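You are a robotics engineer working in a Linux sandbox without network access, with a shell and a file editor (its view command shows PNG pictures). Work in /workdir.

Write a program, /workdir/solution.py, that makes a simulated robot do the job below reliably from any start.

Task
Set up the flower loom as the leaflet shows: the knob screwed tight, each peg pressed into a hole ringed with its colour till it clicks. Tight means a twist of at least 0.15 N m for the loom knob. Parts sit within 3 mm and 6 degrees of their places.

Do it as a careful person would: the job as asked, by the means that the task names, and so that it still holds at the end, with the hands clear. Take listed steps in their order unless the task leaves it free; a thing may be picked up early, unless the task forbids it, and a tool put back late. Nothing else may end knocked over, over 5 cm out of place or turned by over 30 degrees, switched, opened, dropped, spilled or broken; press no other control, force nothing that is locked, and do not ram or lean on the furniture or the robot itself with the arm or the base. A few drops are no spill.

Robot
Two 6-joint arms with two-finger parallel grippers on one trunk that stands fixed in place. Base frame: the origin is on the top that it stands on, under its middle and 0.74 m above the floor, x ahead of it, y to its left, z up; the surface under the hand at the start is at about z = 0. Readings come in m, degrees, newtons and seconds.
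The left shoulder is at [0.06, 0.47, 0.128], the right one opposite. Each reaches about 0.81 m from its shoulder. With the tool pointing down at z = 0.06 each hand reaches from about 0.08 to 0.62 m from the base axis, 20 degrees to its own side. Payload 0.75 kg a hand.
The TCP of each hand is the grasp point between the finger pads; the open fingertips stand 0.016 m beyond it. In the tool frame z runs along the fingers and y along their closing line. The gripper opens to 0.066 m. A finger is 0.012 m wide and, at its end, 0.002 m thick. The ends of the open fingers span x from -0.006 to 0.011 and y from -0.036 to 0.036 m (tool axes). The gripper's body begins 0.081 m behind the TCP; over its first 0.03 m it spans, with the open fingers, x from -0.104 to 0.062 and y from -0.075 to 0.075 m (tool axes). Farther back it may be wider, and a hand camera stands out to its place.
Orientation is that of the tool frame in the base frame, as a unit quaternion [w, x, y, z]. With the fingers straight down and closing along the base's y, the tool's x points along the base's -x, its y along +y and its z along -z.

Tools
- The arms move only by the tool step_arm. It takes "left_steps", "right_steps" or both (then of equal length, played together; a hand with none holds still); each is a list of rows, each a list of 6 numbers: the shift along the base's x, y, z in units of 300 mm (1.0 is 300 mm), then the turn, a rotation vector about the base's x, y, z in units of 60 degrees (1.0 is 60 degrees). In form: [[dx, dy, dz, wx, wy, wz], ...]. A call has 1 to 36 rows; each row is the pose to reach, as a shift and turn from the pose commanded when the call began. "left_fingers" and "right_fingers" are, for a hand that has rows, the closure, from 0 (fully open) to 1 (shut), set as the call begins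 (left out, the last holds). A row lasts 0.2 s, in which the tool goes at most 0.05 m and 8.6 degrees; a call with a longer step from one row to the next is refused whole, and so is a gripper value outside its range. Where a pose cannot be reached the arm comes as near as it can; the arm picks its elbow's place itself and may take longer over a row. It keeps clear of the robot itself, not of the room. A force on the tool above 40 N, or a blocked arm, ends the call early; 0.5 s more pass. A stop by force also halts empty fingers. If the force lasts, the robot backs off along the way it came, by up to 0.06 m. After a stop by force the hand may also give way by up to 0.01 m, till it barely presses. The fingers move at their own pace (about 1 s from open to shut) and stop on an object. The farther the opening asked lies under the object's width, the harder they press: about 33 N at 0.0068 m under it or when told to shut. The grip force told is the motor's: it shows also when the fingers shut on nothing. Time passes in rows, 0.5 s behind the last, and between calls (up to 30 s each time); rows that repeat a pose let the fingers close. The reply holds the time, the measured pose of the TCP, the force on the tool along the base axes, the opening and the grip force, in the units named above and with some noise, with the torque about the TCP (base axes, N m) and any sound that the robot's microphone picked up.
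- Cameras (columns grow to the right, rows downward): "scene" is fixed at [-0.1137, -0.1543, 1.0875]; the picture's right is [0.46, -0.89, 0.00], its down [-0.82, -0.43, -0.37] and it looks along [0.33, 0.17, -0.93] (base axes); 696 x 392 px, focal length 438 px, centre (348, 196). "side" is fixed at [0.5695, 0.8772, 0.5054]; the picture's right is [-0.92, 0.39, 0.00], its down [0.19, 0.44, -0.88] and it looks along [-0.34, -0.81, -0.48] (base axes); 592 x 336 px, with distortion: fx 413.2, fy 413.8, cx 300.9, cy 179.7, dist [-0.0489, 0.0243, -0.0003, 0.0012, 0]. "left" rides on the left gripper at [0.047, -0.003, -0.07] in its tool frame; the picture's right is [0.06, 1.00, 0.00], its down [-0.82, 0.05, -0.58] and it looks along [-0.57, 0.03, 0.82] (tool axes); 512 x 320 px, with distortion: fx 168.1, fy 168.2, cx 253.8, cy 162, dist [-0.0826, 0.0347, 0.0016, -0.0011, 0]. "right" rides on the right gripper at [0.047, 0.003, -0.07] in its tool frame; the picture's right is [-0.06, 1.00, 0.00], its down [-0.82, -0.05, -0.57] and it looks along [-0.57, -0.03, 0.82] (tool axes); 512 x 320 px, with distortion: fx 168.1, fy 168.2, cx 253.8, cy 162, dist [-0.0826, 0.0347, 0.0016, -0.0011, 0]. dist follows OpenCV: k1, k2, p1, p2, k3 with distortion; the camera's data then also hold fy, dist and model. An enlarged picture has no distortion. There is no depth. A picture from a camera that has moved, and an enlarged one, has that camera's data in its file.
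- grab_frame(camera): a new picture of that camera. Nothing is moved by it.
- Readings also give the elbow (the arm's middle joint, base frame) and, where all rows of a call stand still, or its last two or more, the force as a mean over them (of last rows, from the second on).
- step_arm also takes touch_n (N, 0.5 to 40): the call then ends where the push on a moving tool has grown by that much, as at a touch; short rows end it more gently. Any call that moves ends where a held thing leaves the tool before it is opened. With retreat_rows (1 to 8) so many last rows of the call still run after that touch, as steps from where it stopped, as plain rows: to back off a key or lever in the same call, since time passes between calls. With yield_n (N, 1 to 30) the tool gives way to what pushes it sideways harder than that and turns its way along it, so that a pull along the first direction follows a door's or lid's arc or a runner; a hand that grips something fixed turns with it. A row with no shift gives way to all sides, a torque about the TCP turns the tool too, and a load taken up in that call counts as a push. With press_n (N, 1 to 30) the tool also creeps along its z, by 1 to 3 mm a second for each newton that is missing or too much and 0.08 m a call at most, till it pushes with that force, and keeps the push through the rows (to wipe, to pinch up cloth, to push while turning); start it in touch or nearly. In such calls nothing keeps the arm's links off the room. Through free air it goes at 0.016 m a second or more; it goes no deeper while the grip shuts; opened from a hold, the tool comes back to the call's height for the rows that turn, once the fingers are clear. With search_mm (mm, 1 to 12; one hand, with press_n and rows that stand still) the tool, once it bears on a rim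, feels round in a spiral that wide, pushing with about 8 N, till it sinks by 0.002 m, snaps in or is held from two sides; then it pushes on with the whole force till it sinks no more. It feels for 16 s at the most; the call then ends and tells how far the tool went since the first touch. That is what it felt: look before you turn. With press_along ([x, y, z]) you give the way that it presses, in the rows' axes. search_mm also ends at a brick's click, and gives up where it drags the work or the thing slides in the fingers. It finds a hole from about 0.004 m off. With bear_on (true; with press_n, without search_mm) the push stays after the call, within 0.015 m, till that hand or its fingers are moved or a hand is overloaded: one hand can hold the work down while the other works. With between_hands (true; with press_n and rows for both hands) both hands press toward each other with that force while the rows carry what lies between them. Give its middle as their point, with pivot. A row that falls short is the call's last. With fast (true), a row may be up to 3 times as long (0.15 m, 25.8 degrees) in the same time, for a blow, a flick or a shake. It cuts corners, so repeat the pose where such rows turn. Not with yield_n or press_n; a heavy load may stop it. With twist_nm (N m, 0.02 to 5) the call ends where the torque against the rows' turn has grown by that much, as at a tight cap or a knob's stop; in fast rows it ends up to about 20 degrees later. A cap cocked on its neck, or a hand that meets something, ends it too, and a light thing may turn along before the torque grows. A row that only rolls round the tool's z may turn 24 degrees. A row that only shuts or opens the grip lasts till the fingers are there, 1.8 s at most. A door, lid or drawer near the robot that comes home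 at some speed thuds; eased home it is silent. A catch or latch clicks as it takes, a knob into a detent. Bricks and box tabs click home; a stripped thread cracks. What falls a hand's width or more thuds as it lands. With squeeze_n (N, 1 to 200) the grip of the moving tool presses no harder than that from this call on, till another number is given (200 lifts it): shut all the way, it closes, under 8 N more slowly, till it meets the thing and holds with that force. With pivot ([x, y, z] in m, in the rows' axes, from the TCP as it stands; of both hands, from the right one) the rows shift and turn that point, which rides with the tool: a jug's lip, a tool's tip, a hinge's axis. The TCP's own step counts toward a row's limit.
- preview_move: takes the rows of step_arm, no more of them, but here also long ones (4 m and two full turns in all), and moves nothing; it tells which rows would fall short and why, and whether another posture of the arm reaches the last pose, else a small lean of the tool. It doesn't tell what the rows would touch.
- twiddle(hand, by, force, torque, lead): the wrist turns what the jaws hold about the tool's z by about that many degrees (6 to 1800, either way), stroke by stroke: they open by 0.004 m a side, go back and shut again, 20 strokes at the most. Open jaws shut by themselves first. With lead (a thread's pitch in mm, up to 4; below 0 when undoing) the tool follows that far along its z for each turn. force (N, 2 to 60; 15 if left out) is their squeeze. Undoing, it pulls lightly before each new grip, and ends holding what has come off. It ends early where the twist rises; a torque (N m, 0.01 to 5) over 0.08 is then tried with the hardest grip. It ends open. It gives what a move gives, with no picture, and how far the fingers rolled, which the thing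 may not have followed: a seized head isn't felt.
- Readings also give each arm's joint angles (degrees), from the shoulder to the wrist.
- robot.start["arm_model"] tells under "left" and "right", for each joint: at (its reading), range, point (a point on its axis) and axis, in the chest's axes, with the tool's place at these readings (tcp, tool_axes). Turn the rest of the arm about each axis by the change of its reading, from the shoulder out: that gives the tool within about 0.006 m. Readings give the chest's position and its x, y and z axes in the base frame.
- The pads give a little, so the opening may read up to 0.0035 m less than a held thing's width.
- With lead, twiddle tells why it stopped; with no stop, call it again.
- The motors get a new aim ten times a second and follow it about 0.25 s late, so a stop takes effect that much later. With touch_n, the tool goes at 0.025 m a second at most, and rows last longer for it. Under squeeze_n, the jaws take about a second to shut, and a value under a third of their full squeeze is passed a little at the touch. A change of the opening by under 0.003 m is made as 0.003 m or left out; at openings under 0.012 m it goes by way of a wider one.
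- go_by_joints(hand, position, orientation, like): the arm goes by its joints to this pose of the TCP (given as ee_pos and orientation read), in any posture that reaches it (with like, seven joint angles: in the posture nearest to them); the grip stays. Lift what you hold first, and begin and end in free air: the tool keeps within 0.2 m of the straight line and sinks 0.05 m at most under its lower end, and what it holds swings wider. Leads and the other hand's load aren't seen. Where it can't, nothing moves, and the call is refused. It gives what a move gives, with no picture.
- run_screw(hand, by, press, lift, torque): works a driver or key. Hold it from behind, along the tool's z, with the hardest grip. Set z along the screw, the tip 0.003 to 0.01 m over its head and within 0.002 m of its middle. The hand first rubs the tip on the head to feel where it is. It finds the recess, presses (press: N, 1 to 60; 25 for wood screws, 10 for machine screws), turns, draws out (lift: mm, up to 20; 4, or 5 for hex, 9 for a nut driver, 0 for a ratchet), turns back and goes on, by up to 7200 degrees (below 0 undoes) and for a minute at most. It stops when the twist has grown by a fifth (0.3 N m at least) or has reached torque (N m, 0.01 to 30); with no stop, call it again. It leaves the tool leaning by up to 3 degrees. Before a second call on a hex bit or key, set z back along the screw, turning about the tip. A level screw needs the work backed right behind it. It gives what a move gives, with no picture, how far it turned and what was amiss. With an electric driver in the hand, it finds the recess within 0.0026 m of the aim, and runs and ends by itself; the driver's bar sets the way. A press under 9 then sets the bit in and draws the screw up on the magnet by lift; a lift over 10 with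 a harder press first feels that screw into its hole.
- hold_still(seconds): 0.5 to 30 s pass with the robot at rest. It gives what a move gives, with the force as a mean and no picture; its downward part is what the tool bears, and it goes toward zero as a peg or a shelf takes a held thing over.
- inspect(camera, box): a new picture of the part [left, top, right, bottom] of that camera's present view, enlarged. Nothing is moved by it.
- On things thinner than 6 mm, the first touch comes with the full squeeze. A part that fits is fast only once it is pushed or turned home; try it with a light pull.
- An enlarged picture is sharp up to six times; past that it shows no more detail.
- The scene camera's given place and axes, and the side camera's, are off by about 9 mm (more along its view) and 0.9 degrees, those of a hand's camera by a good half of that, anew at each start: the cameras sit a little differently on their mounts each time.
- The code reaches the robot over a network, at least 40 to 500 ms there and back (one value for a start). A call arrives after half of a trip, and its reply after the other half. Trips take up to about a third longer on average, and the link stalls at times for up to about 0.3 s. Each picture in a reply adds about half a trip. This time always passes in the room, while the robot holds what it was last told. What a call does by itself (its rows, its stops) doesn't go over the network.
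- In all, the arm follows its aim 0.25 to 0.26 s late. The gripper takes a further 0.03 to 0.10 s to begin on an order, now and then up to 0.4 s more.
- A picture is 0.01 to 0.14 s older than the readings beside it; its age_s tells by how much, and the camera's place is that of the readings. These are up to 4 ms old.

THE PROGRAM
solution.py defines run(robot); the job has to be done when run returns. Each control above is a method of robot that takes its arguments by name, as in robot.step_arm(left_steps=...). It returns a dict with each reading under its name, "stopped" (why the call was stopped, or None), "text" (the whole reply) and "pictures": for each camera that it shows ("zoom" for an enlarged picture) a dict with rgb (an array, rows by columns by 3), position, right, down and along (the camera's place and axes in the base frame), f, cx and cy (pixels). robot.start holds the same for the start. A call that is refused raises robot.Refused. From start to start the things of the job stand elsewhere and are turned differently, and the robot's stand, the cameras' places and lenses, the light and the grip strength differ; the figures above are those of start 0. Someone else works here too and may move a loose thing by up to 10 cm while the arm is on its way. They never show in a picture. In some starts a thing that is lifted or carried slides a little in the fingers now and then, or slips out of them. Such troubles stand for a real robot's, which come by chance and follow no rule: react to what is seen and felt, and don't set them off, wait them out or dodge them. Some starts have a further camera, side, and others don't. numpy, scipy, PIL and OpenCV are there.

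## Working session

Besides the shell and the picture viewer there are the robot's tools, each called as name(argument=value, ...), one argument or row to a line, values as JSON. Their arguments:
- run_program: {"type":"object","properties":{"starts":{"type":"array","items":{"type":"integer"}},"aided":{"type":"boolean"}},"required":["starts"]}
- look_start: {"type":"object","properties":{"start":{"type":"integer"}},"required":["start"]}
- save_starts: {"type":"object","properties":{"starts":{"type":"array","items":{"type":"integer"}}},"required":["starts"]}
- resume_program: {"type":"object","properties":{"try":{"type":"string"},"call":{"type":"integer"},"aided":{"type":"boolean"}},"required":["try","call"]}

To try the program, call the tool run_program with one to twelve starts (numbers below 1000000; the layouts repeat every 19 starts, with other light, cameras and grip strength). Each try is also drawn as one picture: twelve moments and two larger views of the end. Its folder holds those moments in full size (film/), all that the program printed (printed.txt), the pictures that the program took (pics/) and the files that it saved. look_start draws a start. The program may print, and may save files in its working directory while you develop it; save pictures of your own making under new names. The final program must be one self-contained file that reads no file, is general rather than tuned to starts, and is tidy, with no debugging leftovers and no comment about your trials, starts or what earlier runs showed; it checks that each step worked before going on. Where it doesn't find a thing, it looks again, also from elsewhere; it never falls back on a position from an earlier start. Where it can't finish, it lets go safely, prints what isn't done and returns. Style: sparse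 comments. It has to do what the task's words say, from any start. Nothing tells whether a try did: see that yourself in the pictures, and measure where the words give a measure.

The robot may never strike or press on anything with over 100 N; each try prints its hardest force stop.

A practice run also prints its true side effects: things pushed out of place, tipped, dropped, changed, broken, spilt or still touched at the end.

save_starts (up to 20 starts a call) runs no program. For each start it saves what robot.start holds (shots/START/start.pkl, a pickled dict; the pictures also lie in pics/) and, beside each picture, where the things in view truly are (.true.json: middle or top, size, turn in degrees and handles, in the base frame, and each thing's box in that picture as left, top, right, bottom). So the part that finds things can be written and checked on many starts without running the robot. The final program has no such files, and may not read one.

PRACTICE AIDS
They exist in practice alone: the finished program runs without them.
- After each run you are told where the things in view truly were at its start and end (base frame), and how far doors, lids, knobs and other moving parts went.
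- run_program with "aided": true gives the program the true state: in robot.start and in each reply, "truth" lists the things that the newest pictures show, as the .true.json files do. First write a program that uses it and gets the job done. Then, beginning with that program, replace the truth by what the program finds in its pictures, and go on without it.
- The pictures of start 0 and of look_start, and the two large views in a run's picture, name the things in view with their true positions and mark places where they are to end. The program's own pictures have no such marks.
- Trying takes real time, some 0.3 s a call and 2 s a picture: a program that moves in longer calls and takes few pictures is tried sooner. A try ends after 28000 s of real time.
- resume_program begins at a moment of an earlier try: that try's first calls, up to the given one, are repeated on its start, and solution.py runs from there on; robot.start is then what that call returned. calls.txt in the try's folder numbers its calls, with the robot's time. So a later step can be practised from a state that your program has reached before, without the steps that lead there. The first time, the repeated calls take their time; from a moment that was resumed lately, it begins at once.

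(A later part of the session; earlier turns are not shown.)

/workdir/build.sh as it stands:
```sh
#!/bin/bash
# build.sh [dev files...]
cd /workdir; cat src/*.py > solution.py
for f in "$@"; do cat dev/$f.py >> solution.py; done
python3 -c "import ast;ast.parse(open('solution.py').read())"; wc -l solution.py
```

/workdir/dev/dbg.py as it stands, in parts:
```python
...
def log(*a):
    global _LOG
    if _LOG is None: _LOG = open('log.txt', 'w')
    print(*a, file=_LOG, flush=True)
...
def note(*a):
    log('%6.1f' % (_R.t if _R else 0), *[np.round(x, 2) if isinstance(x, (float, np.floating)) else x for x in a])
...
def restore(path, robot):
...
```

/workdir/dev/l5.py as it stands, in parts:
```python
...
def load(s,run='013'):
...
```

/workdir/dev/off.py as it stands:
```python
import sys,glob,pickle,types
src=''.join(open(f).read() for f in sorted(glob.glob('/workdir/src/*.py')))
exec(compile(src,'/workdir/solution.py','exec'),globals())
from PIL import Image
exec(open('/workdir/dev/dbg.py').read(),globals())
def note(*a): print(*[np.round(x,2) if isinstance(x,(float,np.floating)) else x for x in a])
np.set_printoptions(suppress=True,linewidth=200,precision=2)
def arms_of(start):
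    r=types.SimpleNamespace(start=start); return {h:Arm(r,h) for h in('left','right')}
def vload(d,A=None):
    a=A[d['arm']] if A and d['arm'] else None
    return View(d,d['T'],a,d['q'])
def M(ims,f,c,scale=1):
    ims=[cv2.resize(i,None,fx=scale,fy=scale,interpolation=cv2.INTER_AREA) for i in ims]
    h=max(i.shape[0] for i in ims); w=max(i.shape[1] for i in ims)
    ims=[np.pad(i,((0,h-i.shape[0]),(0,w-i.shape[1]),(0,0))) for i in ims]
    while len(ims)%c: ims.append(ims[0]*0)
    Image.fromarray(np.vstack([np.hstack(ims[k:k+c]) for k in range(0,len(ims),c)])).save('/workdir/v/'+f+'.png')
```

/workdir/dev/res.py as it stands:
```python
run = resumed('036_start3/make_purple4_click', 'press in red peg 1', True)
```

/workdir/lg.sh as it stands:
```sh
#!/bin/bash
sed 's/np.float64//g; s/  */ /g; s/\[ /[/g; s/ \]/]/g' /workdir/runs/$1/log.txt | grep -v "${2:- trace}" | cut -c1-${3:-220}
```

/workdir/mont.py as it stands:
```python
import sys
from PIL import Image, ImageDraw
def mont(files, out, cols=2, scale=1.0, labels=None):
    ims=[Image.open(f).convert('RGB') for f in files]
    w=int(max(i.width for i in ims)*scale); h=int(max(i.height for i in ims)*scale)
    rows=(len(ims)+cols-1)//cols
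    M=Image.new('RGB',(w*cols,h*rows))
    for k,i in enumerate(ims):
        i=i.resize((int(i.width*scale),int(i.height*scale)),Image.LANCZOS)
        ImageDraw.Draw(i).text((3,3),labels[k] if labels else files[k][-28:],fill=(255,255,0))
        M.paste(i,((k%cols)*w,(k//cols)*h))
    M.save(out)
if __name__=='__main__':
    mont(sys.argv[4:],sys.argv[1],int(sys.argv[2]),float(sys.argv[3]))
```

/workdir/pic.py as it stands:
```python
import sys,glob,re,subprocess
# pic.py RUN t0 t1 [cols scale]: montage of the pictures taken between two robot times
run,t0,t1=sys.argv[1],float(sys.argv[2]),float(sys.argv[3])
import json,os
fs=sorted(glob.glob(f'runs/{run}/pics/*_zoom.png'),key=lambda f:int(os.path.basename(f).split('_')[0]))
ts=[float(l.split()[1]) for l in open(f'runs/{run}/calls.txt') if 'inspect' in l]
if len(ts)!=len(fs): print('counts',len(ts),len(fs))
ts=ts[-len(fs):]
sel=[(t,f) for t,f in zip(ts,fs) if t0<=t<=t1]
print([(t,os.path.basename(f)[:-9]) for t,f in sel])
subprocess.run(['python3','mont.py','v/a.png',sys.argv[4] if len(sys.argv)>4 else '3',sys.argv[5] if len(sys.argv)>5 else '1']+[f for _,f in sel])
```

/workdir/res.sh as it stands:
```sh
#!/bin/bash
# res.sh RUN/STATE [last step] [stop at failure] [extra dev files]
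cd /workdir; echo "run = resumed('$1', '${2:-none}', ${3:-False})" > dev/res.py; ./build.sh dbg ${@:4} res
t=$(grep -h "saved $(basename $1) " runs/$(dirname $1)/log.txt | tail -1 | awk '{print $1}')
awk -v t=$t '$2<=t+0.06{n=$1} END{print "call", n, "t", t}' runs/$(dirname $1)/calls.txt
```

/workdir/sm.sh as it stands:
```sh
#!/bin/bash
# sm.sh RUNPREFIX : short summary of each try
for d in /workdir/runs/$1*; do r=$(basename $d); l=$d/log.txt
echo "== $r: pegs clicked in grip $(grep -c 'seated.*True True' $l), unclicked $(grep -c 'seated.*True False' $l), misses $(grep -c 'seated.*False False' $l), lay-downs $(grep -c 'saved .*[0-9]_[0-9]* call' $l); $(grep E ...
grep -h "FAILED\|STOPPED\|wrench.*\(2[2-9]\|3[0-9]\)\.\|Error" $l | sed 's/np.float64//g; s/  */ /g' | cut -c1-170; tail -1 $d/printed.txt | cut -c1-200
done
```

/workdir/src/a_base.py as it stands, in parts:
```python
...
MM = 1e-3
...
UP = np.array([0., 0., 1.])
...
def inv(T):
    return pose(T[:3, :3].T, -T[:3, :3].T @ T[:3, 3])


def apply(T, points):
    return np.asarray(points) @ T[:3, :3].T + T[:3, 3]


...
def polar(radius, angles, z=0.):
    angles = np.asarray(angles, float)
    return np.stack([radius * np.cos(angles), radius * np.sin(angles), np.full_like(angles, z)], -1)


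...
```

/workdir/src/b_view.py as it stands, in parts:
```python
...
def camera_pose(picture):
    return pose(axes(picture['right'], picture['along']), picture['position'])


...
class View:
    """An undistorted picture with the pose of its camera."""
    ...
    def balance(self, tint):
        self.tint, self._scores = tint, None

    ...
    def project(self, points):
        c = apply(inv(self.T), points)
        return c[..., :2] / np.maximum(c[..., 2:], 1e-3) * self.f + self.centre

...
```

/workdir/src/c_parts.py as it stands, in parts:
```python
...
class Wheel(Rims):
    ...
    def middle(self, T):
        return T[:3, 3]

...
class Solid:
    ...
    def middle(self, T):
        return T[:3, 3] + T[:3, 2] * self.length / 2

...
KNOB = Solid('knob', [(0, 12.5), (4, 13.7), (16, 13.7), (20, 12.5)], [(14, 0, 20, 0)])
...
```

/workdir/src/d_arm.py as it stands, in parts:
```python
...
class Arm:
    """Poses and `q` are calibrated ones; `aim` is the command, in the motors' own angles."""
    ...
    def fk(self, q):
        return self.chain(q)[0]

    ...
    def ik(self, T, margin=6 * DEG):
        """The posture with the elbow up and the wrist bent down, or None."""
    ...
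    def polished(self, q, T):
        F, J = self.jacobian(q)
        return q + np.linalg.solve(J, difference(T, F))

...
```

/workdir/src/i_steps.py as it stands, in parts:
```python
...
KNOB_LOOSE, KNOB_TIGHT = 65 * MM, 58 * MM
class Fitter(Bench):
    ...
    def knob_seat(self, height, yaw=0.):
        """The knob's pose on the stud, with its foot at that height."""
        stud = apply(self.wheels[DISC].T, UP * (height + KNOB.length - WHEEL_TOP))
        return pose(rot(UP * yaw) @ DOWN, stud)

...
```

run_program(
  starts=[0,1,2,4,5,9],
)

```text
start 0: the program ran to its end; ended at 818 s after 462 calls; force stops 0; side effects: none; picture: runs/038_start0/film.png
truly, at the start (base frame, m): loom base middle [0.306, 0.009, 0.035], turned -107.0 degrees; loom ring middle [0.418, 0.292, 0.013], turned 171.0 degrees; loom disc middle [0.4, -0.213, 0.021], turned -15.0 degrees; loom knob middle [0.462, -0.316, 0.016], turned 44.0 degrees; loom peg middle [0.174, -0.169, 0.006], turned 8.0 degrees; loom peg middle [0.428, 0.431, 0.01], turned -56.0 degrees; loom peg middle [0.13, 0.282, 0.006], turned -138.0 degrees; loom peg middle [0.377, -0.304, 0.012], turned -106.0 degrees; loom peg middle [0.375, 0.434, 0.009], turned 58.0 degrees; loom peg middle [0.261, -0.24, 0.012], turned -6.0 degrees; loom peg middle [0.347, -0.419, 0.006], turned 77.0 degrees; loom peg middle [0.242, 0.208, 0.006], turned -2.0 degrees; loom peg middle [0.139, 0.202, 0.006], turned 10.0 degrees; loom peg middle [0.31, -0.303, 0.012], turned -13.0 degrees; loom peg middle [0.305, 0.246, 0.012], turned -180.0 degrees; loom peg middle [0.091, -0.227, 0.006], turned 129.0 degrees
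truly, at the end (base frame, m): loom base middle [0.306, 0.009, 0.035], turned -107.0 degrees; loom ring middle [0.306, 0.009, 0.035], turned 163.0 degrees; loom disc middle [0.306, 0.009, 0.043], turned -17.0 degrees; loom knob middle [0.337, 0.06, 0.056], turned 157.0 degrees; loom peg middle [0.174, -0.169, 0.006], turned 8.0 degrees; loom peg middle [0.428, 0.431, 0.01], turned -55.0 degrees; loom peg middle [0.13, 0.282, 0.006], turned -138.0 degrees; loom peg middle [0.377, -0.304, 0.012], turned -106.0 degrees; loom peg middle [0.375, 0.434, 0.009], turned 55.0 degrees; loom peg middle [0.261, -0.24, 0.012], turned -6.0 degrees; loom peg middle [0.347, -0.419, 0.006], turned 77.0 degrees; loom peg middle [0.242, 0.208, 0.006], turned -2.0 degrees; loom peg middle [0.139, 0.202, 0.006], turned 10.0 degrees; loom peg middle [0.31, -0.303, 0.012], turned -13.0 degrees; loom peg middle [0.305, 0.246, 0.012], turned -180.0 degrees; loom peg middle [0.091, -0.227, 0.006], turned 129.0 degrees
Could not screw the knob tight this time: the knob is not on the stud.
Could not put on the knob this time: the knob is not where it was.
Could not put on the knob this time: the knob is not where it was.
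Could not put on the knob this time: the knob is not where it was.
Could not put on the knob this time: the knob is not where it was.
Could not put on the knob this time: the knob is not where it was.
Not done: put on the knob; screw the knob tight; press in purple peg 1; press in purple peg 2; press in purple peg 3; press in purple peg 4; press in red peg 1; press in red peg 2; press in red peg 3; press in red peg 4; press in teal peg 1; press in teal peg 2; press in teal peg 3; press in teal peg 4; press in yellow peg 1; press in yellow peg 2; press in yellow peg 3; press in yellow peg 4; check the pegs.

start 1: the program ran to its end; ended at 2053 s after 963 calls; force stops 1, the hardest at 40 N; side effects: flower loom peg outer3 is still touched; picture: runs/038_start1/film.png
truly, at the start (base frame, m): loom base middle [0.293, -0.001, 0.035], turned 27.0 degrees; loom ring middle [0.413, 0.32, 0.013], turned -90.0 degrees; loom disc middle [0.421, -0.233, 0.021], turned -147.0 degrees; loom knob middle [0.24, -0.405, 0.013], turned -12.0 degrees; loom peg middle [0.147, -0.26, 0.006], turned 47.0 degrees; loom peg middle [0.285, 0.207, 0.01], turned -76.0 degrees; loom peg middle [0.202, 0.239, 0.006], turned 165.0 degrees; loom peg middle [0.491, -0.355, 0.012], turned 61.0 degrees; loom peg middle [0.24, 0.392, 0.032], turned -90.0 degrees; loom peg middle [0.255, -0.194, 0.012], turned 86.0 degrees; loom peg middle [0.5, -0.398, 0.01], turned -84.0 degrees; loom peg middle [0.297, 0.433, 0.009], turned 135.0 degrees; loom peg middle [0.087, 0.202, 0.006], turned -17.0 degrees; loom peg middle [0.325, -0.176, 0.008], turned 100.0 degrees; loom peg middle [0.258, 0.35, 0.03], turned 91.0 degrees; loom peg middle [0.199, -0.29, 0.006], turned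 76.0 degrees
truly, at the end (base frame, m): loom base middle [0.292, -0.002, 0.035], turned 26.0 degrees; loom ring middle [0.292, -0.001, 0.035], turned -154.0 degrees; loom disc middle [0.292, -0.002, 0.043], turned -154.0 degrees; loom knob middle [0.292, -0.002, 0.068], turned 64.0 degrees; loom peg middle [0.224, -0.034, 0.055], turned 4.0 degrees; loom peg middle [0.287, 0.206, 0.01], turned -78.0 degrees; loom peg middle [0.324, -0.069, 0.055], turned -22.0 degrees; loom peg middle [0.187, -0.098, 0.125], turned -152.0 degrees; loom peg middle [0.259, 0.066, 0.055], turned 28.0 degrees; loom peg middle [0.254, -0.194, 0.012], turned 86.0 degrees; loom peg middle [0.359, 0.031, 0.055], turned -46.0 degrees; loom peg middle [0.267, -0.072, 0.056], turned 76.0 degrees; loom peg middle [0.264, -0.034, 0.055], turned 82.0 degrees; loom peg middle [0.289, 0.041, 0.055], turned -51.0 degrees; loom peg middle [0.259, 0.027, 0.055], turned -153.0 degrees; loom peg middle [0.249, -0.005, 0.055], turned -36.0 degrees
Could not press in red peg 2 this time: the fingers did not get to the peg.
Could not press in red peg 3 this time: the right arm was stopped: stopped in row 1 (right hand): the force on the tool passed its limit at 40 N (the readings are from after the stop); the commanded pose is now the measured one.
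Could not press in red peg 3 this time: the left arm was stopped: stopped in row 7 (left hand): the force on the tool changed by as much as was asked; the commanded pose now lies on the row's line, as far along as the tool got.
Could not press in yellow peg 1 this time: a yellow peg is not where it should be.
Could not press in yellow peg 2 this time: a yellow peg is not where it should be.
Could not press in yellow peg 2 this time: a yellow peg is not where it should be.
Could not press in yellow peg 2 this time: a yellow peg is not where it should be.
Could not press in yellow peg 2 this time: a yellow peg is not where it should be.

start 2: the program ran to its end; ended at 889 s after 452 calls; force stops 0; side effects: none; picture: runs/038_start2/film.png
truly, at the start (base frame, m): loom base middle [0.314, -0.023, 0.035], turned 109.0 degrees; loom ring middle [0.413, 0.27, 0.013], turned -90.0 degrees; loom disc middle [0.448, -0.255, 0.021], turned 125.0 degrees; loom knob middle [0.337, -0.34, 0.016], turned 47.0 degrees; loom peg middle [0.197, -0.293, 0.006], turned -166.0 degrees; loom peg middle [0.419, 0.41, 0.006], turned -81.0 degrees; loom peg middle [0.211, 0.257, 0.006], turned 177.0 degrees; loom peg middle [0.224, -0.439, 0.011], turned -112.0 degrees; loom peg middle [0.249, 0.213, 0.024], turned -89.0 degrees; loom peg middle [0.351, -0.4, 0.012], turned 48.0 degrees; loom peg middle [0.486, -0.422, 0.012], turned 48.0 degrees; loom peg middle [0.261, 0.254, 0.012], turned -171.0 degrees; loom peg middle [0.119, 0.16, 0.006], turned 90.0 degrees; loom peg middle [0.429, -0.452, 0.01], turned 31.0 degrees; loom peg middle [0.466, 0.157, 0.006], turned -178.0 degrees; loom peg middle [0.141, -0.305, 0.006], turned 106.0 degrees
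truly, at the end (base frame, m): loom base middle [0.314, -0.023, 0.035], turned 109.0 degrees; loom ring middle [0.314, -0.023, 0.035], turned -161.0 degrees; loom disc middle [0.315, -0.023, 0.043], turned -161.0 degrees; loom knob middle [0.353, 0.016, 0.052], turned -156.0 degrees; loom peg middle [0.197, -0.293, 0.006], turned -166.0 degrees; loom peg middle [0.419, 0.41, 0.006], turned -81.0 degrees; loom peg middle [0.211, 0.257, 0.006], turned 177.0 degrees; loom peg middle [0.224, -0.439, 0.011], turned -112.0 degrees; loom peg middle [0.249, 0.213, 0.024], turned -89.0 degrees; loom peg middle [0.351, -0.4, 0.012], turned 48.0 degrees; loom peg middle [0.486, -0.422, 0.012], turned 48.0 degrees; loom peg middle [0.261, 0.254, 0.012], turned -171.0 degrees; loom peg middle [0.119, 0.16, 0.006], turned 90.0 degrees; loom peg middle [0.429, -0.452, 0.01], turned 29.0 degrees; loom peg middle [0.466, 0.157, 0.006], turned -178.0 degrees; loom peg middle [0.141, -0.305, 0.006], turned 106.0 degrees
Could not screw the knob tight this time: the knob is not on the stud.
Could not put on the knob this time: the knob is not where it was.
Could not put on the knob this time: the knob is not where it was.
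Could not put on the knob this time: the knob is not where it was.
Could not put on the knob this time: the knob is not where it was.
Could not put on the knob this time: the knob is not where it was.
Not done: put on the knob; screw the knob tight; press in purple peg 1; press in purple peg 2; press in purple peg 3; press in purple peg 4; press in red peg 1; press in red peg 2; press in red peg 3; press in red peg 4; press in teal peg 1; press in teal peg 2; press in teal peg 3; press in teal peg 4; press in yellow peg 1; press in yellow peg 2; press in yellow peg 3; press in yellow peg 4; check the pegs.

start 4: the program ran to its end; ended at 2144 s after 1165 calls; force stops 0; side effects: flower loom peg outer5 is still touched; picture: runs/038_start4/film.png
truly, at the start (base frame, m): loom base middle [0.321, -0.025, 0.035], turned -85.0 degrees; loom ring middle [0.366, 0.355, 0.013], turned 68.0 degrees; loom disc middle [0.358, -0.229, 0.021], turned -4.0 degrees; loom knob middle [0.303, -0.452, 0.014], turned 152.0 degrees; loom peg middle [0.129, -0.219, 0.006], turned -129.0 degrees; loom peg middle [0.35, 0.215, 0.012], turned -162.0 degrees; loom peg middle [0.158, 0.28, 0.008], turned 144.0 degrees; loom peg middle [0.191, -0.191, 0.006], turned 114.0 degrees; loom peg middle [0.215, 0.296, 0.012], turned 6.0 degrees; loom peg middle [0.304, -0.372, 0.012], turned 117.0 degrees; loom peg middle [0.263, -0.419, 0.012], turned 38.0 degrees; loom peg middle [0.298, 0.215, 0.012], turned -14.0 degrees; loom peg middle [0.01, 0.249, 0.006], turned 168.0 degrees; loom peg middle [0.237, -0.457, 0.008], turned -133.0 degrees; loom peg middle [0.251, 0.195, 0.01], turned -52.0 degrees; loom peg middle [0.005, -0.302, 0.006], turned 105.0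 degrees
truly, at the end (base frame, m): loom base middle [0.318, -0.018, 0.035], turned -86.0 degrees; loom ring middle [0.318, -0.018, 0.035], turned 4.0 degrees; loom disc middle [0.318, -0.018, 0.043], turned 4.0 degrees; loom knob middle [0.318, -0.018, 0.068], turned -112.0 degrees; loom peg middle [0.393, -0.012, 0.055], turned -23.0 degrees; loom peg middle [0.375, -0.067, 0.055], turned 83.0 degrees; loom peg middle [0.243, -0.023, 0.055], turned 122.0 degrees; loom peg middle [0.191, -0.191, 0.006], turned 114.0 degrees; loom peg middle [0.324, -0.093, 0.056], turned 45.0 degrees; loom peg middle [0.174, -0.1, 0.133], turned 67.0 degrees; loom peg middle [0.313, 0.057, 0.055], turned -69.0 degrees; loom peg middle [0.269, -0.075, 0.055], turned 72.0 degrees; loom peg middle [0.337, -0.056, 0.055], turned 62.0 degrees; loom peg middle [0.28, -0.038, 0.056], turned 49.0 degrees; loom peg middle [0.305, -0.059, 0.055], turned -72.0 degrees; loom peg middle [0.298, 0.02, 0.056], turned -50.0 degrees
Could not press in yellow peg 1 this time: a yellow peg is not where it should be.
Could not press in yellow peg 3 this time: a yellow peg is not where it should be.
Could not press in yellow peg 3 this time: the fingers missed the peg.
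Could not press in yellow peg 3 this time: a yellow peg is not where it should be.
Could not press in yellow peg 3 this time: a yellow peg is not where it should be.
Could not press in yellow peg 3 this time: the fingers missed the peg.
Could not press in yellow peg 3 this time: a yellow peg is not where it should be.
Could not press in yellow peg 3 this time: a yellow peg is not where it should be.

start 5: the program ran to its end; ended at 2008 s after 982 calls; force stops 0; side effects: none; picture: runs/038_start5/film.png
truly, at the start (base frame, m): loom base middle [0.341, -0.008, 0.035], turned 62.0 degrees; loom ring middle [0.41, 0.351, 0.013], turned -2.0 degrees; loom disc middle [0.375, -0.25, 0.021], turned 97.0 degrees; loom knob middle [0.416, -0.401, 0.014], turned -75.0 degrees; loom peg middle [0.155, -0.195, 0.006], turned 119.0 degrees; loom peg middle [0.249, 0.279, 0.024], turned -88.0 degrees; loom peg middle [0.115, 0.351, 0.006], turned 8.0 degrees; loom peg middle [0.479, -0.262, 0.012], turned -111.0 degrees; loom peg middle [0.27, 0.207, 0.006], turned 172.0 degrees; loom peg middle [0.303, -0.348, 0.012], turned 179.0 degrees; loom peg middle [0.267, -0.217, 0.012], turned -10.0 degrees; loom peg middle [0.267, 0.396, 0.012], turned -9.0 degrees; loom peg middle [0.159, 0.239, 0.006], turned -24.0 degrees; loom peg middle [0.242, -0.183, 0.01], turned -165.0 degrees; loom peg middle [0.291, 0.415, 0.012], turned -125.0 degrees; loom peg middle [0.092, -0.283, 0.006], turned -77.0 degrees
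truly, at the end (base frame, m): loom base middle [0.342, -0.008, 0.035], turned 61.0 degrees; loom ring middle [0.342, -0.008, 0.035], turned -29.0 degrees; loom disc middle [0.342, -0.008, 0.043], turned 150.0 degrees; loom knob middle [0.342, -0.008, 0.068], turned 9.0 degrees; loom peg middle [0.379, 0.058, 0.055], turned -48.0 degrees; loom peg middle [0.27, -0.028, 0.055], turned 46.0 degrees; loom peg middle [0.408, -0.045, 0.055], turned 82.0 degrees; loom peg middle [0.322, 0.065, 0.056], turned -45.0 degrees; loom peg middle [0.305, -0.073, 0.055], turned 71.0 degrees; loom peg middle [0.414, 0.013, 0.055], turned -63.0 degrees; loom peg middle [0.277, 0.029, 0.055], turned -58.0 degrees; loom peg middle [0.363, -0.08, 0.055], turned 62.0 degrees; loom peg middle [0.3, -0.002, 0.055], turned 104.0 degrees; loom peg middle [0.316, 0.026, 0.055], turned -98.0 degrees; loom peg middle [0.337, -0.05, 0.055], turned 68.0 degrees; loom peg middle [0.376, 0.019, 0.055], turned -46.0 degrees
The loom is set up.

start 9: the program ran to its end; ended at 811 s after 458 calls; force stops 0; side effects: none; picture: runs/038_start9/film.png
truly, at the start (base frame, m): loom base middle [0.327, 0.021, 0.035], turned -128.0 degrees; loom ring middle [0.504, 0.338, 0.013], turned 172.0 degrees; loom disc middle [0.509, -0.27, 0.021], turned 96.0 degrees; loom knob middle [0.312, -0.386, 0.016], turned 150.0 degrees; loom peg middle [0.088, -0.229, 0.006], turned -147.0 degrees; loom peg middle [0.265, 0.373, 0.012], turned -9.0 degrees; loom peg middle [0.152, 0.277, 0.006], turned -122.0 degrees; loom peg middle [0.209, -0.374, 0.008], turned -176.0 degrees; loom peg middle [0.246, 0.222, 0.012], turned 95.0 degrees; loom peg middle [0.504, -0.394, 0.011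], turned -46.0 degrees; loom peg middle [0.416, -0.249, 0.012], turned -100.0 degrees; loom peg middle [0.312, 0.386, 0.012], turned 10.0 degrees; loom peg middle [0.147, 0.365, 0.006], turned 121.0 degrees; loom peg middle [0.335, -0.23, 0.012], turned -41.0 degrees; loom peg middle [0.349, 0.241, 0.012], turned 118.0 degrees; loom peg middle [0.124, -0.321, 0.006], turned -7.0 degrees
truly, at the end (base frame, m): loom base middle [0.326, 0.021, 0.035], turned -127.0 degrees; loom ring middle [0.326, 0.021, 0.035], turned 142.0 degrees; loom disc middle [0.326, 0.021, 0.043], turned 143.0 degrees; loom knob middle [0.296, -0.124, 0.014], turned -66.0 degrees; loom peg middle [0.088, -0.229, 0.006], turned -147.0 degrees; loom peg middle [0.264, 0.374, 0.012], turned -7.0 degrees; loom peg middle [0.152, 0.277, 0.006], turned -122.0 degrees; loom peg middle [0.209, -0.373, 0.008], turned -175.0 degrees; loom peg middle [0.245, 0.222, 0.012], turned 95.0 degrees; loom peg middle [0.504, -0.392, 0.01], turned -40.0 degrees; loom peg middle [0.418, -0.245, 0.012], turned -100.0 degrees; loom peg middle [0.312, 0.386, 0.012], turned 10.0 degrees; loom peg middle [0.147, 0.365, 0.006], turned 121.0 degrees; loom peg middle [0.337, -0.228, 0.012], turned -41.0 degrees; loom peg middle [0.349, 0.241, 0.012], turned 118.0 degrees; loom peg middle [0.124, -0.321, 0.006], turned -7.0 degrees
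Could not screw the knob tight this time: the knob is not on the stud.
Could not put on the knob this time: the knob is not where it was.
Could not put on the knob this time: the knob is not where it was.
Could not put on the knob this time: the knob is not where it was.
Could not put on the knob this time: the knob is not where it was.
Could not put on the knob this time: the knob is not where it was.
Not done: put on the knob; screw the knob tight; press in purple peg 1; press in purple peg 2; press in purple peg 3; press in purple peg 4; press in red peg 1; press in red peg 2; press in red peg 3; press in red peg 4; press in teal peg 1; press in teal peg 2; press in teal peg 3; press in teal peg 4; press in yellow peg 1; press in yellow peg 2; press in yellow peg 3; press in yellow peg 4; check the pegs.
```

```bash
cd /workdir; ./sm.sh 038; sort -k2 -n /tmp/mon.txt | tail -1; tail -30 /tmp/mon.txt | awk '{printf "%s ", $2}'
```

```text
== 038_start0: pegs clicked in grip 0, unclicked 0, misses 0, lay-downs 0;  817.9 END cpu 160.57 MB 388
 323.0 FAILED Lost('the knob is not on the stud')
 425.0 FAILED Lost('the knob is not where it was')
 523.6 FAILED Lost('the knob is not where it was')
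 618.1 FAILED Lost('the knob is not where it was')
 713.5 FAILED Lost('the knob is not where it was')
 812.9 FAILED Lost('the knob is not where it was')
Not done: put on the knob; screw the knob tight; press in purple peg 1; press in purple peg 2; press in purple peg 3; press in purple peg 4; press in red peg 1; press in red peg 2; press in red peg 3;
== 038_start1: pegs clicked in grip 12, unclicked 1, misses 0, lay-downs 2; 2052.8 END cpu 102.25 MB 388
 527.5 wrench [11.7 20.1 26.7 32.7 36.9] 
 987.3 FAILED Failed('the fingers did not get to the peg')
1092.4 STOPPED step_arm stopped in row 1 (right hand): the force on the tool passed its limit at 40 N (the readings are from after the stop); the commanded pose is now th
1092.4 FAILED Stopped('the right arm was stopped: stopped in row 1 (right hand): the force on the tool passed its limit at 40 N (the readings are from after the stop); th
1130.7 STOPPED step_arm stopped in row 7 (left hand): the force on the tool changed by as much as was asked; the commanded pose now lies on the row's line, as far along a
1130.7 FAILED Stopped("the left arm was stopped: stopped in row 7 (left hand): the force on the tool changed by as much as was asked; the commanded pose now lies on the r
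1713.0 FAILED Failed('a yellow peg is not where it should be')
1856.7 FAILED Failed('a yellow peg is not where it should be')
1920.0 FAILED Failed('a yellow peg is not where it should be')
1986.2 FAILED Failed('a yellow peg is not where it should be')
2052.8 FAILED Failed('a yellow peg is not where it should be')
Could not press in yellow peg 2 this time: a yellow peg is not where it should be.
== 038_start2: pegs clicked in grip 0, unclicked 0, misses 0, lay-downs 0;  888.5 END cpu 157.37 MB 388
 340.9 FAILED Lost('the knob is not on the stud')
 453.9 FAILED Lost('the knob is not where it was')
 559.5 FAILED Lost('the knob is not where it was')
 666.0 FAILED Lost('the knob is not where it was')
 771.9 FAILED Lost('the knob is not where it was')
 882.2 FAILED Lost('the knob is not where it was')
Not done: put on the knob; screw the knob tight; press in purple peg 1; press in purple peg 2; press in purple peg 3; press in purple peg 4; press in red peg 1; press in red peg 2; press in red peg 3;
== 038_start4: pegs clicked in grip 14, unclicked 0, misses 3, lay-downs 2; 2144.3 END cpu 166.32 MB 625
 559.3 wrench [29.7 35.7 44.3] 
1517.8 FAILED Failed('a yellow peg is not where it should be')
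1726.1 FAILED Failed('a yellow peg is not where it should be')
1792.9 FAILED Failed('the fingers missed the peg')
1850.1 FAILED Failed('a yellow peg is not where it should be')
1909.1 FAILED Failed('a yellow peg is not where it should be')
1972.7 FAILED Failed('the fingers missed the peg')
2084.9 FAILED Failed('a yellow peg is not where it should be')
2144.3 FAILED Failed('a yellow peg is not where it should be')
Could not press in yellow peg 3 this time: a yellow peg is not where it should be.
== 038_start5: pegs clicked in grip 15, unclicked 1, misses 3, lay-downs 4; 2008.3 END cpu 102.24 MB 388
 412.2 STOPPED step_arm stopped in row 17 (right hand): the held thing left the tool; the commanded pose is now the measured one
 539.0 wrench [22.7 27.1 23.9 25.7 21.5 22.6 19.6] 
The loom is set up.
== 038_start9: pegs clicked in grip 0, unclicked 0, misses 0, lay-downs 0;  810.9 END cpu 129.54 MB 388
 330.3 FAILED Lost('the knob is not on the stud')
 426.7 FAILED Lost('the knob is not where it was')
 520.0 FAILED Lost('the knob is not where it was')
 615.2 FAILED Lost('the knob is not where it was')
 706.5 FAILED Lost('the knob is not where it was')
 805.4 FAILED Lost('the knob is not where it was')
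Not done: put on the knob; screw the knob tight; press in purple peg 1; press in purple peg 2; press in purple peg 3; press in purple peg 4; press in red peg 1; press in red peg 2; press in red peg 3;
11:05:21 2803 6.75 19
1735 1266 1077 1047 1062 1066 1075 1067 1066 1070 1071 1071 1071 1074 1069 1072 1072 1071 1064 1066 1069 1069 1063 1069 1069 1068 1068 896 876 393 
```

```bash
cd /workdir && for s in 0 2 9; do ./lg.sh 038_start$s | sed -n '/STEP put on the knob/,$p' | head -24 | cut -c1-160; done; ./lg.sh 038_start5 | sed -n '/STEP put on the knob/,$p' | head -14; python3 pic.py 038_start0 285 325 4 0.75
```

```text
 271.0 STEP put on the knob
 275.6 studied ring [304.1 4.9 43.6] 0.73 -17.74
 275.6 studied disc [304.3 5.3 43.6] 0.64 4.79
 285.6 knob 3 [455.5 -322.5 14.6] [1.1 4. -99.9] 0.86
 296.1 take knob [0.5 0.3 0.2] width 27.0 [0.7 0.4 0.6]
 305.3 follow [0.5 0.3 -0.1 -0.4 -0. 0.]
 311.1 set_on -3.0 [0.6 0.3 2.7] [-3.1 -4.9 9.1] 
 315.4 saved knob call 192
 315.4 STEP screw the knob tight
 323.0 follow [-2.1 -0.1 -1.3 -0.4 -0.1 1.3]
 323.0 FAILED Lost('the knob is not on the stud')
 328.8 STEP look round
 403.3 studied ring [302.9 4.9 41.9] 0.23 -16.39
 403.3 studied disc [303.1 5.2 41.8] 0.27 6.13
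 403.3 stock [4, 4, 4, 4] [279.9 -288.4 15.7]
 403.3 saved look_round_403 call 237
 403.3 STEP put on the knob
 414.7 studied ring [305.2 6.3 44.1] 0.75 -17.66
 414.7 studied disc [305.4 6.6 44.3] 0.47 4.87
 425.0 knob 3 [280.7 -291.2 27.1] [87.8 0.1 -47.9] 0.5
 425.0 FAILED Lost('the knob is not where it was')
 430.2 STEP look round
 502.1 studied ring [302.8 4.9 41.8] 0.22 -16.37
 502.1 studied disc [303. 5.3 41.8] 0.32 6.14
 286.0 STEP put on the knob
 291.4 studied ring [315.1 -23.6 40.] 0.47 -71.14
 291.4 studied disc [315.4 -23.6 40.1] 0.41 41.24
 303.2 knob 3 [335.6 -341.2 15.1] [-1.4 -1.1 -100.] 0.8
 314.9 take knob [-0.4 0.2 -0.9] width 26.9 [-0.4 -0.2 -0.7]
 324.3 follow [0.3 0. 0.1 0.3 0.1 0.]
 331.1 set_on -3.0 [0.3 2. 0.9] [3.2 6.9 11.8] 
 335.7 saved knob call 183
 335.7 STEP screw the knob tight
 340.9 follow [-0.8 0.2 -0.1 -0.1 -0.2 -0.]
 340.9 FAILED Lost('the knob is not on the stud')
 349.6 STEP look round
 430.0 studied ring [314.9 -24.1 39.7] 0.23 -71.09
 430.0 studied disc [315.2 -24.1 39.7] 0.02 41.28
 430.0 stock [4, 4, 4, 4] [301.6 93.4 15.1]
 430.0 saved look_round_430 call 227
 430.0 STEP put on the knob
 440.6 studied ring [315.8 -22.9 39.7] 0.35 -70.98
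 440.6 studied disc [316.1 -22.9 39.7] 0.4 41.4
 453.9 knob 3 [303.3 102.9 20.7] [45.7 -84.1 29.] 0.23
 453.9 FAILED Lost('the knob is not where it was')
 459.9 STEP look round
 535.6 studied ring [315. -23.9 39.8] 0.26 -71.09
 535.6 studied disc [315.2 -23.9 40.] 0.19 41.28
 274.5 STEP put on the knob
 279.4 studied ring [331.5 17.5 42.7] 0.11 -38.28
 279.4 studied disc [331.8 17.6 42.8] 0.2 74.22
 291.1 knob 3 [311.8 -389.5 15.3] [26.6 8.9 -96.] 0.79
 304.6 take knob [-0.6 1. 0.9] width 26.7 [-0.8 -0.2 1.2]
 315.0 follow [0.3 -0.2 -0.2 -0. -0. 0.]
 318.4 set_on -3.0 [-1.6 0.3 1.6] [2.7 6.1 3.2] 
 322.6 saved knob call 188
 322.6 STEP screw the knob tight
 330.3 follow [-0.5 1.9 -3.5 0. -0.2 0.7]
 330.3 FAILED Lost('the knob is not on the stud')
 336.2 STEP look round
 406.0 studied ring [331.9 18.1 39.1] 0.74 -37.75
 406.0 studied disc [331.8 18.2 39.4] 0.85 74.78
 406.0 stock [4, 4, 4, 4] [300.3 -121.1 13.5]
 406.0 saved look_round_406 call 233
 406.0 STEP put on the knob
 416.5 studied ring [331.4 17.3 42.5] 0.25 -38.26
 416.5 studied disc [331.3 17.2 42.8] 0.11 74.32
 426.7 knob 3 [299.6 -126.4 13.5] [16. 40.1 -90.2] 0.67
 426.7 FAILED Lost('the knob is not where it was')
 432.7 STEP look round
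 499.4 studied ring [332.4 17.8 39.1] 0.87 -37.75
 499.4 studied disc [332.3 17.8 39.3] 0.96 74.84
 312.1 STEP put on the knob
 319.7 studied ring [344.1 -8.7 41.5] 0.24 -28.85
 319.7 studied disc [344. -9.1 41.8] 0.24 83.16
 331.4 knob 3 [415. -402.4 14.3] [3.9 42.1 -90.6] 0.88
 344.8 take knob [-0. 0.5 -0.6] width 26.9 [0.3 0. 0.1]
 355.7 follow [0.2 -0. -0.1 0.1 0.1 0.]
 359.9 set_on -3.0 [-0. 0.1 0.3] [6. 9.2 12.4] 
 364.9 saved knob call 181
 364.9 STEP screw the knob tight
 370.2 follow [-0.2 0.2 -0.1 -0. -0. -0.]
 383.8 stroke 1 27.6 [0.7 -0.6 -4.4] 0.05
 397.9 stroke 2 27.3 [-0.1 -1.6 -5.7] 0.07
 412.2 STOPPED step_arm stopped in row 17 (right hand): the held thing left the tool; the commanded pose is now the measured one
 426.9 follow [1.6 -1.5 0.2 -0.1 0.1 -0.3]
[(285.7, '205'), (289.6, '207'), (305.4, '216'), (323.1, '227')]
```

View /workdir/v/a.png

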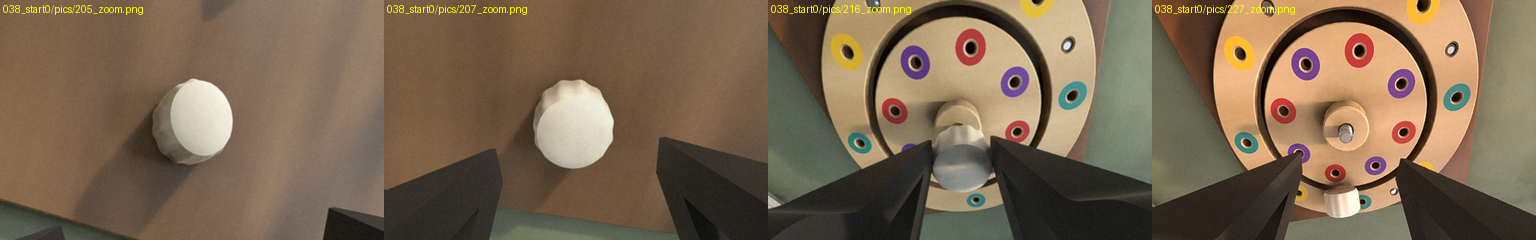

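```bash
cd /workdir/dev && cat >> off.py <<'E'
import json,os
def shots_of(run):
    fs=sorted(glob.glob(f'/workdir/runs/{run}/pics/*_zoom.png'),key=lambda f:int(os.path.basename(f).split('_')[0]))
    ts=[float(l.split()[1]) for l in open(f'/workdir/runs/{run}/calls.txt') if 'inspect' in l]
    return list(zip(ts[-len(fs):],fs))
def load_view(J,f):
    d=json.load(open(f[:-4]+'.json')); d['rgb']=np.array(Image.open(f).convert('RGB'))
    C=camera_pose(d); best=None
    arm=[a for a in J.arms if a.name==d.get('camera',d.get('of',''))]
    for a in arm or J.arms:
        T=C@inv(a.given_mount); q=a.ik(T,0)
        if q is None: continue
        for _ in range(3): q=a.polished(q,T)
        c=a.side*T[1,3]
        if best is None or c>best[0]: best=(c,a,q)
    _,a,q=best
    v=View(d,a.fk(q+a.offset)@a.mount,a,q); v.balance(a.tint); return v
def times(run,pat):
    return [float(l.split()[0]) for l in open(f'/workdir/runs/{run}/log.txt') if pat in l]
def draw(im,v,pts,c,closed=True):
    cv2.polylines(im,[np.round(v.project(pts)*8).astype(np.int32)],closed,c,1,cv2.LINE_AA,3)
E
cat ../runs/038_start0/pics/216_zoom.json | head -c 600; echo
cat > t30.py <<'E'
from off import *
ims=[]
for run in ['038_start0','038_start2','038_start9','038_start1','038_start4','038_start5','032_start3','032_start6','032_start7','032_start8','032_start1','032_start5']:
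    J=restore(f'/workdir/runs/{run}/knob.pkl',None); a=J.arms[1]
    t0=times(run,'take knob')[0]
    t,f=[s for s in shots_of(run) if s[0]>t0][0]
    d=json.load(open(f[:-4]+'.json')); d['rgb']=np.array(Image.open(f).convert('RGB'))
    d['rgb']=cv2.resize(d['rgb'],None,fx=3,fy=3,interpolation=cv2.INTER_CUBIC); d['f']*=3; d['cx']=d['cx']*3+1; d['cy']=d['cy']*3+1
    v=View(d,a.mount); im=d['rgb'].copy()
    for r,z,c in((12.5,0,(255,0,0)),(12.5,20,(0,255,0))): draw(im,v,apply(a.grip,polar(r*MM,np.arange(36)*np.pi/18,z*MM)),c)
    x,y=v.project(KNOB.middle(a.grip)).astype(int); im=np.ascontiguousarray(np.pad(im,((300,300),(300,300),(0,0)))[y+100:y+500,x+110:x+490])
    L=[l for l in open(f'/workdir/runs/{run}/log.txt') if 'set_on' in l and t<float(l.split()[0])<t+30]
    print(run,apply(a.grip,UP*.02)*1e3,a.grip[:3,2]*100,[re.sub(' +',' ',l.split('set_on')[1].strip()) for l in L] if (re:=__import__('re')) else 0)
    cv2.putText(im,run,(5,15),0,.5,(255,255,0)); ims.append(im)
M(ims,'a',4)
E
python3 t30.py
```

```text
{"position": [0.2753, -0.0273, 0.1771], "right": [-0.8779, 0.4782, 0.0241], "down": [0.3949, 0.6948, 0.6011], "along": [0.2706, 0.5372, -0.7988], "f": 249.3, "cx": 253.0, "cy": 234.3, "age_s": 0.037}
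038_start0 [-0.69 -0.35 23.41] [ -0.14   0.2  100.  ] ['-3.0 [0.6 0.3 2.7] [-3.1 -4.9 9.1]']
038_start2 [ 0.39  0.21 20.67] [ -0.22   0.11 100.  ] ['-3.0 [0.3 2. 0.9] [ 3.2 6.9 11.8]']
038_start9 [ 0.83  0.16 18.77] [ -0.03   0.19 100.  ] ['-3.0 [-1.6 0.3 1.6] [2.7 6.1 3.2]']
038_start1 [-0.35 -0.91 22.9 ] [ -0.39   0.13 100.  ] ['-3.0 [1.2 3. 2.6] [ 4.6 9. 13.1]']
038_start4 [ 0.27  1.04 18.15] [  0.01   0.28 100.  ] ['-3.0 [-1. -0.4 -0.7] [ 2.2 4. 11.2]']
038_start5 [-0.33 -0.02 23.9 ] [ -0.3   -0.18 100.  ] ['-3.0 [-0. 0.1 0.3] [ 6. 9.2 12.4]']
032_start3 [ 0.05  0.42 19.75] [ -0.17   0.16 100.  ] ['-3.0 [-0.3 1.1 1.4] [ 1.5 3.7 13.6]']
032_start6 [ 0.04 -0.91 24.14] [ -0.02  -0.15 100.  ] ['-3.0 [ 0.7 0.3 -0.9] [ 1.5 3.6 11.3]']
032_start7 [ 1.9  -0.31 23.51] [20.67  0.26 97.84] ['-3.0 [ 0.4 -0.2 -0.1] [ 1.9 3.2 12. ]']
032_start8 [ 1.19  1.24 19.97] [  0.39  -0.03 100.  ] ['-3.0 [-0.5 0.9 -0.8] [1.2 2.6 7. ]']
032_start1 [ 1.33 -0.03 24.31] [  0.33   0.29 100.  ] ['-3.0 [1.3 1.7 2.6] [ 2.2 3.6 10.4]']
032_start5 [-0.34  0.24 22.99] [ -0.29   0.19 100.  ] ['-3.0 [ 0.1 0. -0.1] [ 3.8 7.4 12.1]']
```

View /workdir/v/a.png

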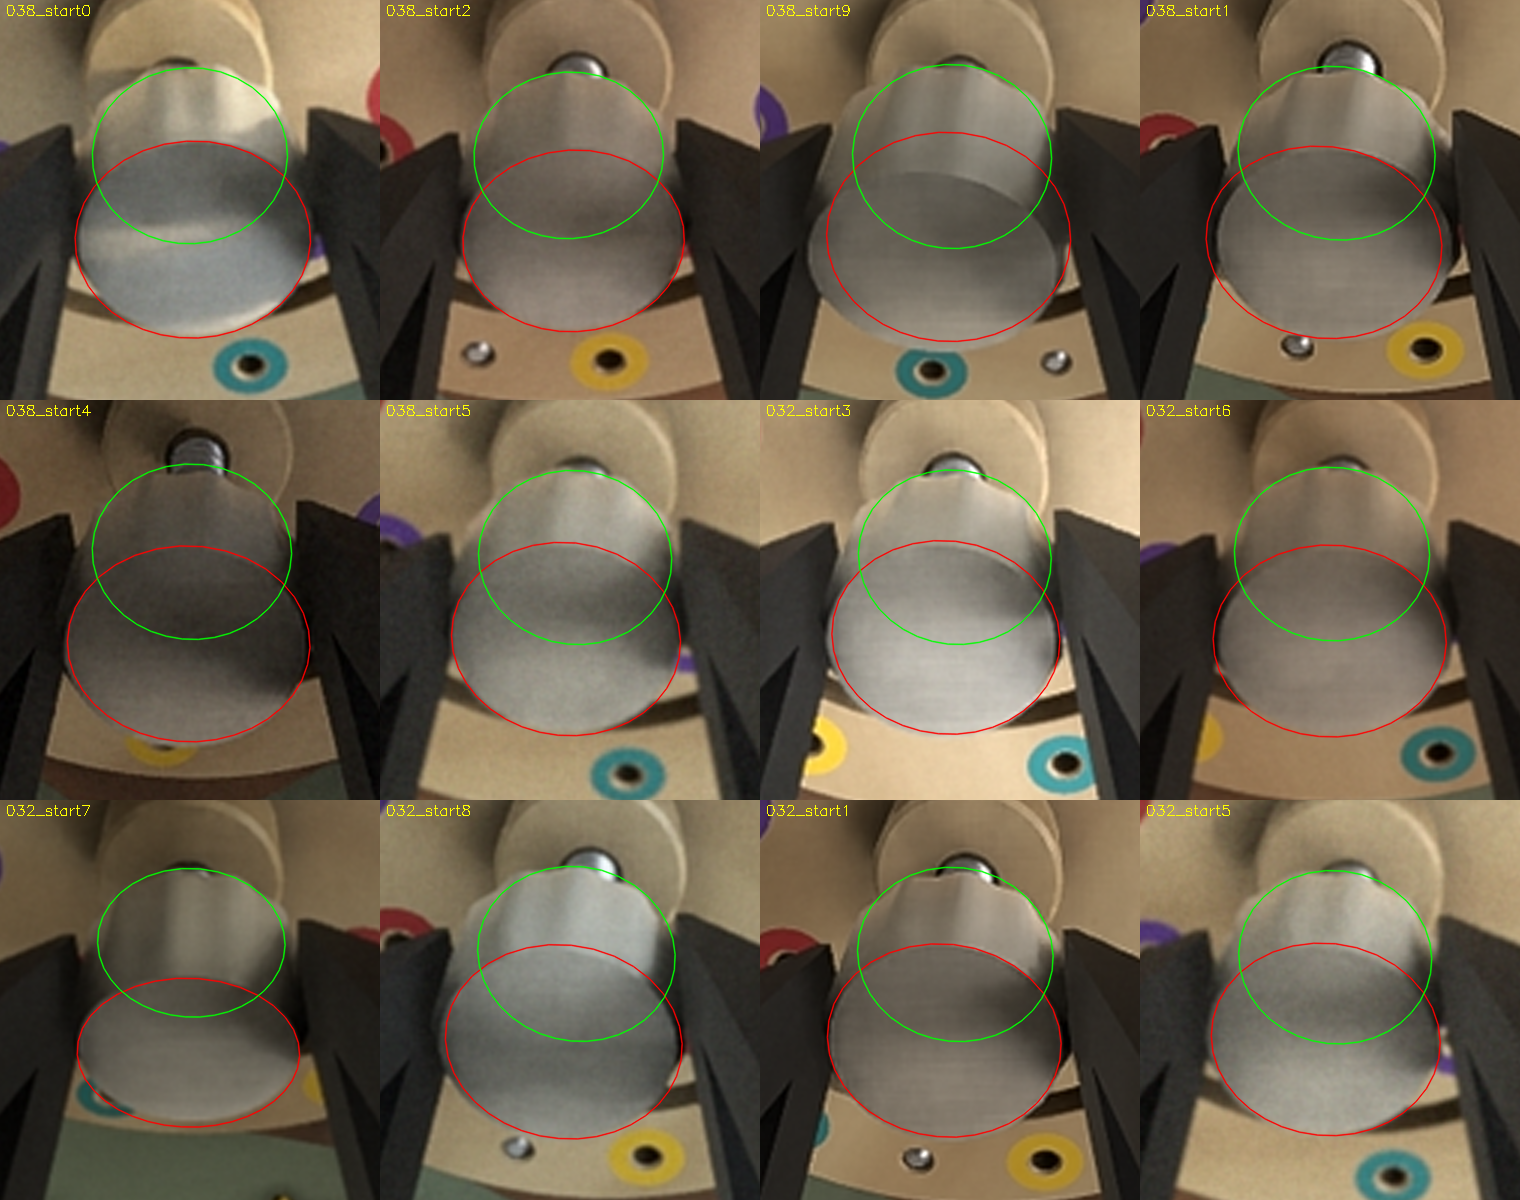

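```bash
cd /workdir && cat > dev/x_k3.py <<'E'
_play = Arm.play
def _logged(self, aims, opening=None, **o):
    r = _play(self, aims, opening, **o)
    if _W and (self.held is _W[0].knob or _W[1:]):
        J = _W[0]
        if (self.T @ self.grip)[2, 3] < .1 or _W[1:]:
            _W[1:] = [1]
            tr = self.robot.grab_frame(camera='scene').get('truth', [])
            k = [np.array(t['centre']) for t in tr if 'knob' in t['name']]; d = [np.array(t['centre']) for t in tr if 'disc' in t['name']]
            note('   play', (apply(self.T @ self.grip, UP * .02) - apply(J.knob_seat(KNOB_LOOSE), UP * .02)) * 1e3, 'w', self.width * 1e3, 'true', (k[0] - d[0] - [0, 0, .032]) * 1e3 if k and d else None, self.force)
    return r
Arm.play = _logged
_W = []
_sk = Fitter.set_knob
def _set(self):
    _W[:] = [self]; _sk(self); _W[:] = []
Fitter.set_knob = _set
E
./res.sh 038_start2/disc "put on the knob" True x_k3
```

```text
2228 solution.py
call 155 t 286.0
```

resume_program(
  try="038_start2",
  call=155,
  aided=true,
)

```text
start 2: the program ran to its end; ended at 338 s after 35 calls; force stops 0; side effects: none; picture: runs/039_start2/film.png
truly, at the start (base frame, m): loom base middle [0.314, -0.023, 0.035], turned 109.0 degrees; loom ring middle [0.413, 0.27, 0.013], turned -90.0 degrees; loom disc middle [0.448, -0.255, 0.021], turned 125.0 degrees; loom knob middle [0.337, -0.34, 0.016], turned 47.0 degrees; loom peg middle [0.197, -0.293, 0.006], turned -166.0 degrees; loom peg middle [0.419, 0.41, 0.006], turned -81.0 degrees; loom peg middle [0.211, 0.257, 0.006], turned 177.0 degrees; loom peg middle [0.224, -0.439, 0.011], turned -112.0 degrees; loom peg middle [0.249, 0.213, 0.024], turned -89.0 degrees; loom peg middle [0.351, -0.4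, 0.012], turned 48.0 degrees; loom peg middle [0.486, -0.422, 0.012], turned 48.0 degrees; loom peg middle [0.261, 0.254, 0.012], turned -171.0 degrees; loom peg middle [0.119, 0.16, 0.006], turned 90.0 degrees; loom peg middle [0.429, -0.452, 0.01], turned 31.0 degrees; loom peg middle [0.466, 0.157, 0.006], turned -178.0 degrees; loom peg middle [0.141, -0.305, 0.006], turned 106.0 degrees
truly, at the end (base frame, m): loom base middle [0.314, -0.023, 0.035], turned 109.0 degrees; loom ring middle [0.314, -0.023, 0.035], turned -161.0 degrees; loom disc middle [0.314, -0.023, 0.043], turned -161.0 degrees; loom knob middle [0.314, -0.023, 0.076], turned 76.0 degrees; loom peg middle [0.197, -0.293, 0.006], turned -166.0 degrees; loom peg middle [0.419, 0.41, 0.006], turned -81.0 degrees; loom peg middle [0.211, 0.257, 0.006], turned 177.0 degrees; loom peg middle [0.249, 0.213, 0.024], turned -89.0 degrees; loom peg middle [0.351, -0.4, 0.012], turned 48.0 degrees; loom peg middle [0.486, -0.422, 0.012], turned 48.0 degrees; loom peg middle [0.261, 0.254, 0.012], turned -171.0 degrees; loom peg middle [0.119, 0.16, 0.006], turned 90.0 degrees; loom peg middle [0.429, -0.452, 0.01], turned 29.0 degrees; loom peg middle [0.466, 0.157, 0.006], turned -178.0 degrees; loom peg middle [0.141, -0.305, 0.006], turned 106.0 degrees; loom peg middle [0.324, -0.416, 0.012], turned -52.0 degrees
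```

```bash
cd /workdir && ./lg.sh 039_start2 | cut -c1-170
```

```text
 0.0 STEP put on the knob
 291.1 studied ring [315.2 -23.6 40.] 0.57 -71.15
 291.1 studied disc [315.5 -23.6 40.2] 0.7 41.23
 302.9 knob 3 [335.8 -341. 15.] [2.3 1.6 -100.] 0.81
 317.8 take knob [-1. 0.8 -0.1] width 26.9 [-0.9 1.2 0.9]
 320.1 play [21.2 -317.1 -7.4] w 26.9 true [22. -316. -8.] [0.5 0.8 -5.9]
 325.2 play [0.8 -0.1 39.2] w 26.9 true [0. 0. 40.] [-7.5 -14.5 -3.7]
 327.6 play [-0.1 -0.9 19.6] w 26.9 true [-1. -1. 20.] [0.9 -0.3 2.8]
 327.6 follow [0.3 -0.2 -0.1 0.4 0.1 0.]
 330.0 play [0.2 0. 9.5] w 26.9 true [-1. 0. 10.] [1.2 1.9 3.8]
 332.1 play [0.4 0.6 -0.9] w 26.9 true [0. 0. 0.] [3.7 5.8 10.7]
 332.1 set_on -3.0 [0.4 0.6 -0.9] [3.7 5.8 10.7] 
 333.7 play [0.4 0.6 -0.9] w 26.9 true [0. 0. 1.] [-8.2 -14.1 -1.7]
 335.7 play [0.2 1.1 -0.8] w 41.8 true [0. 0. 1.] [-3.6 -6.5 0.6]
 337.9 play [0.1 1.9 37.9] w 41.8 true [0. 0. 1.] [0.6 0.6 -5.2]
 337.9 saved knob call 35
```

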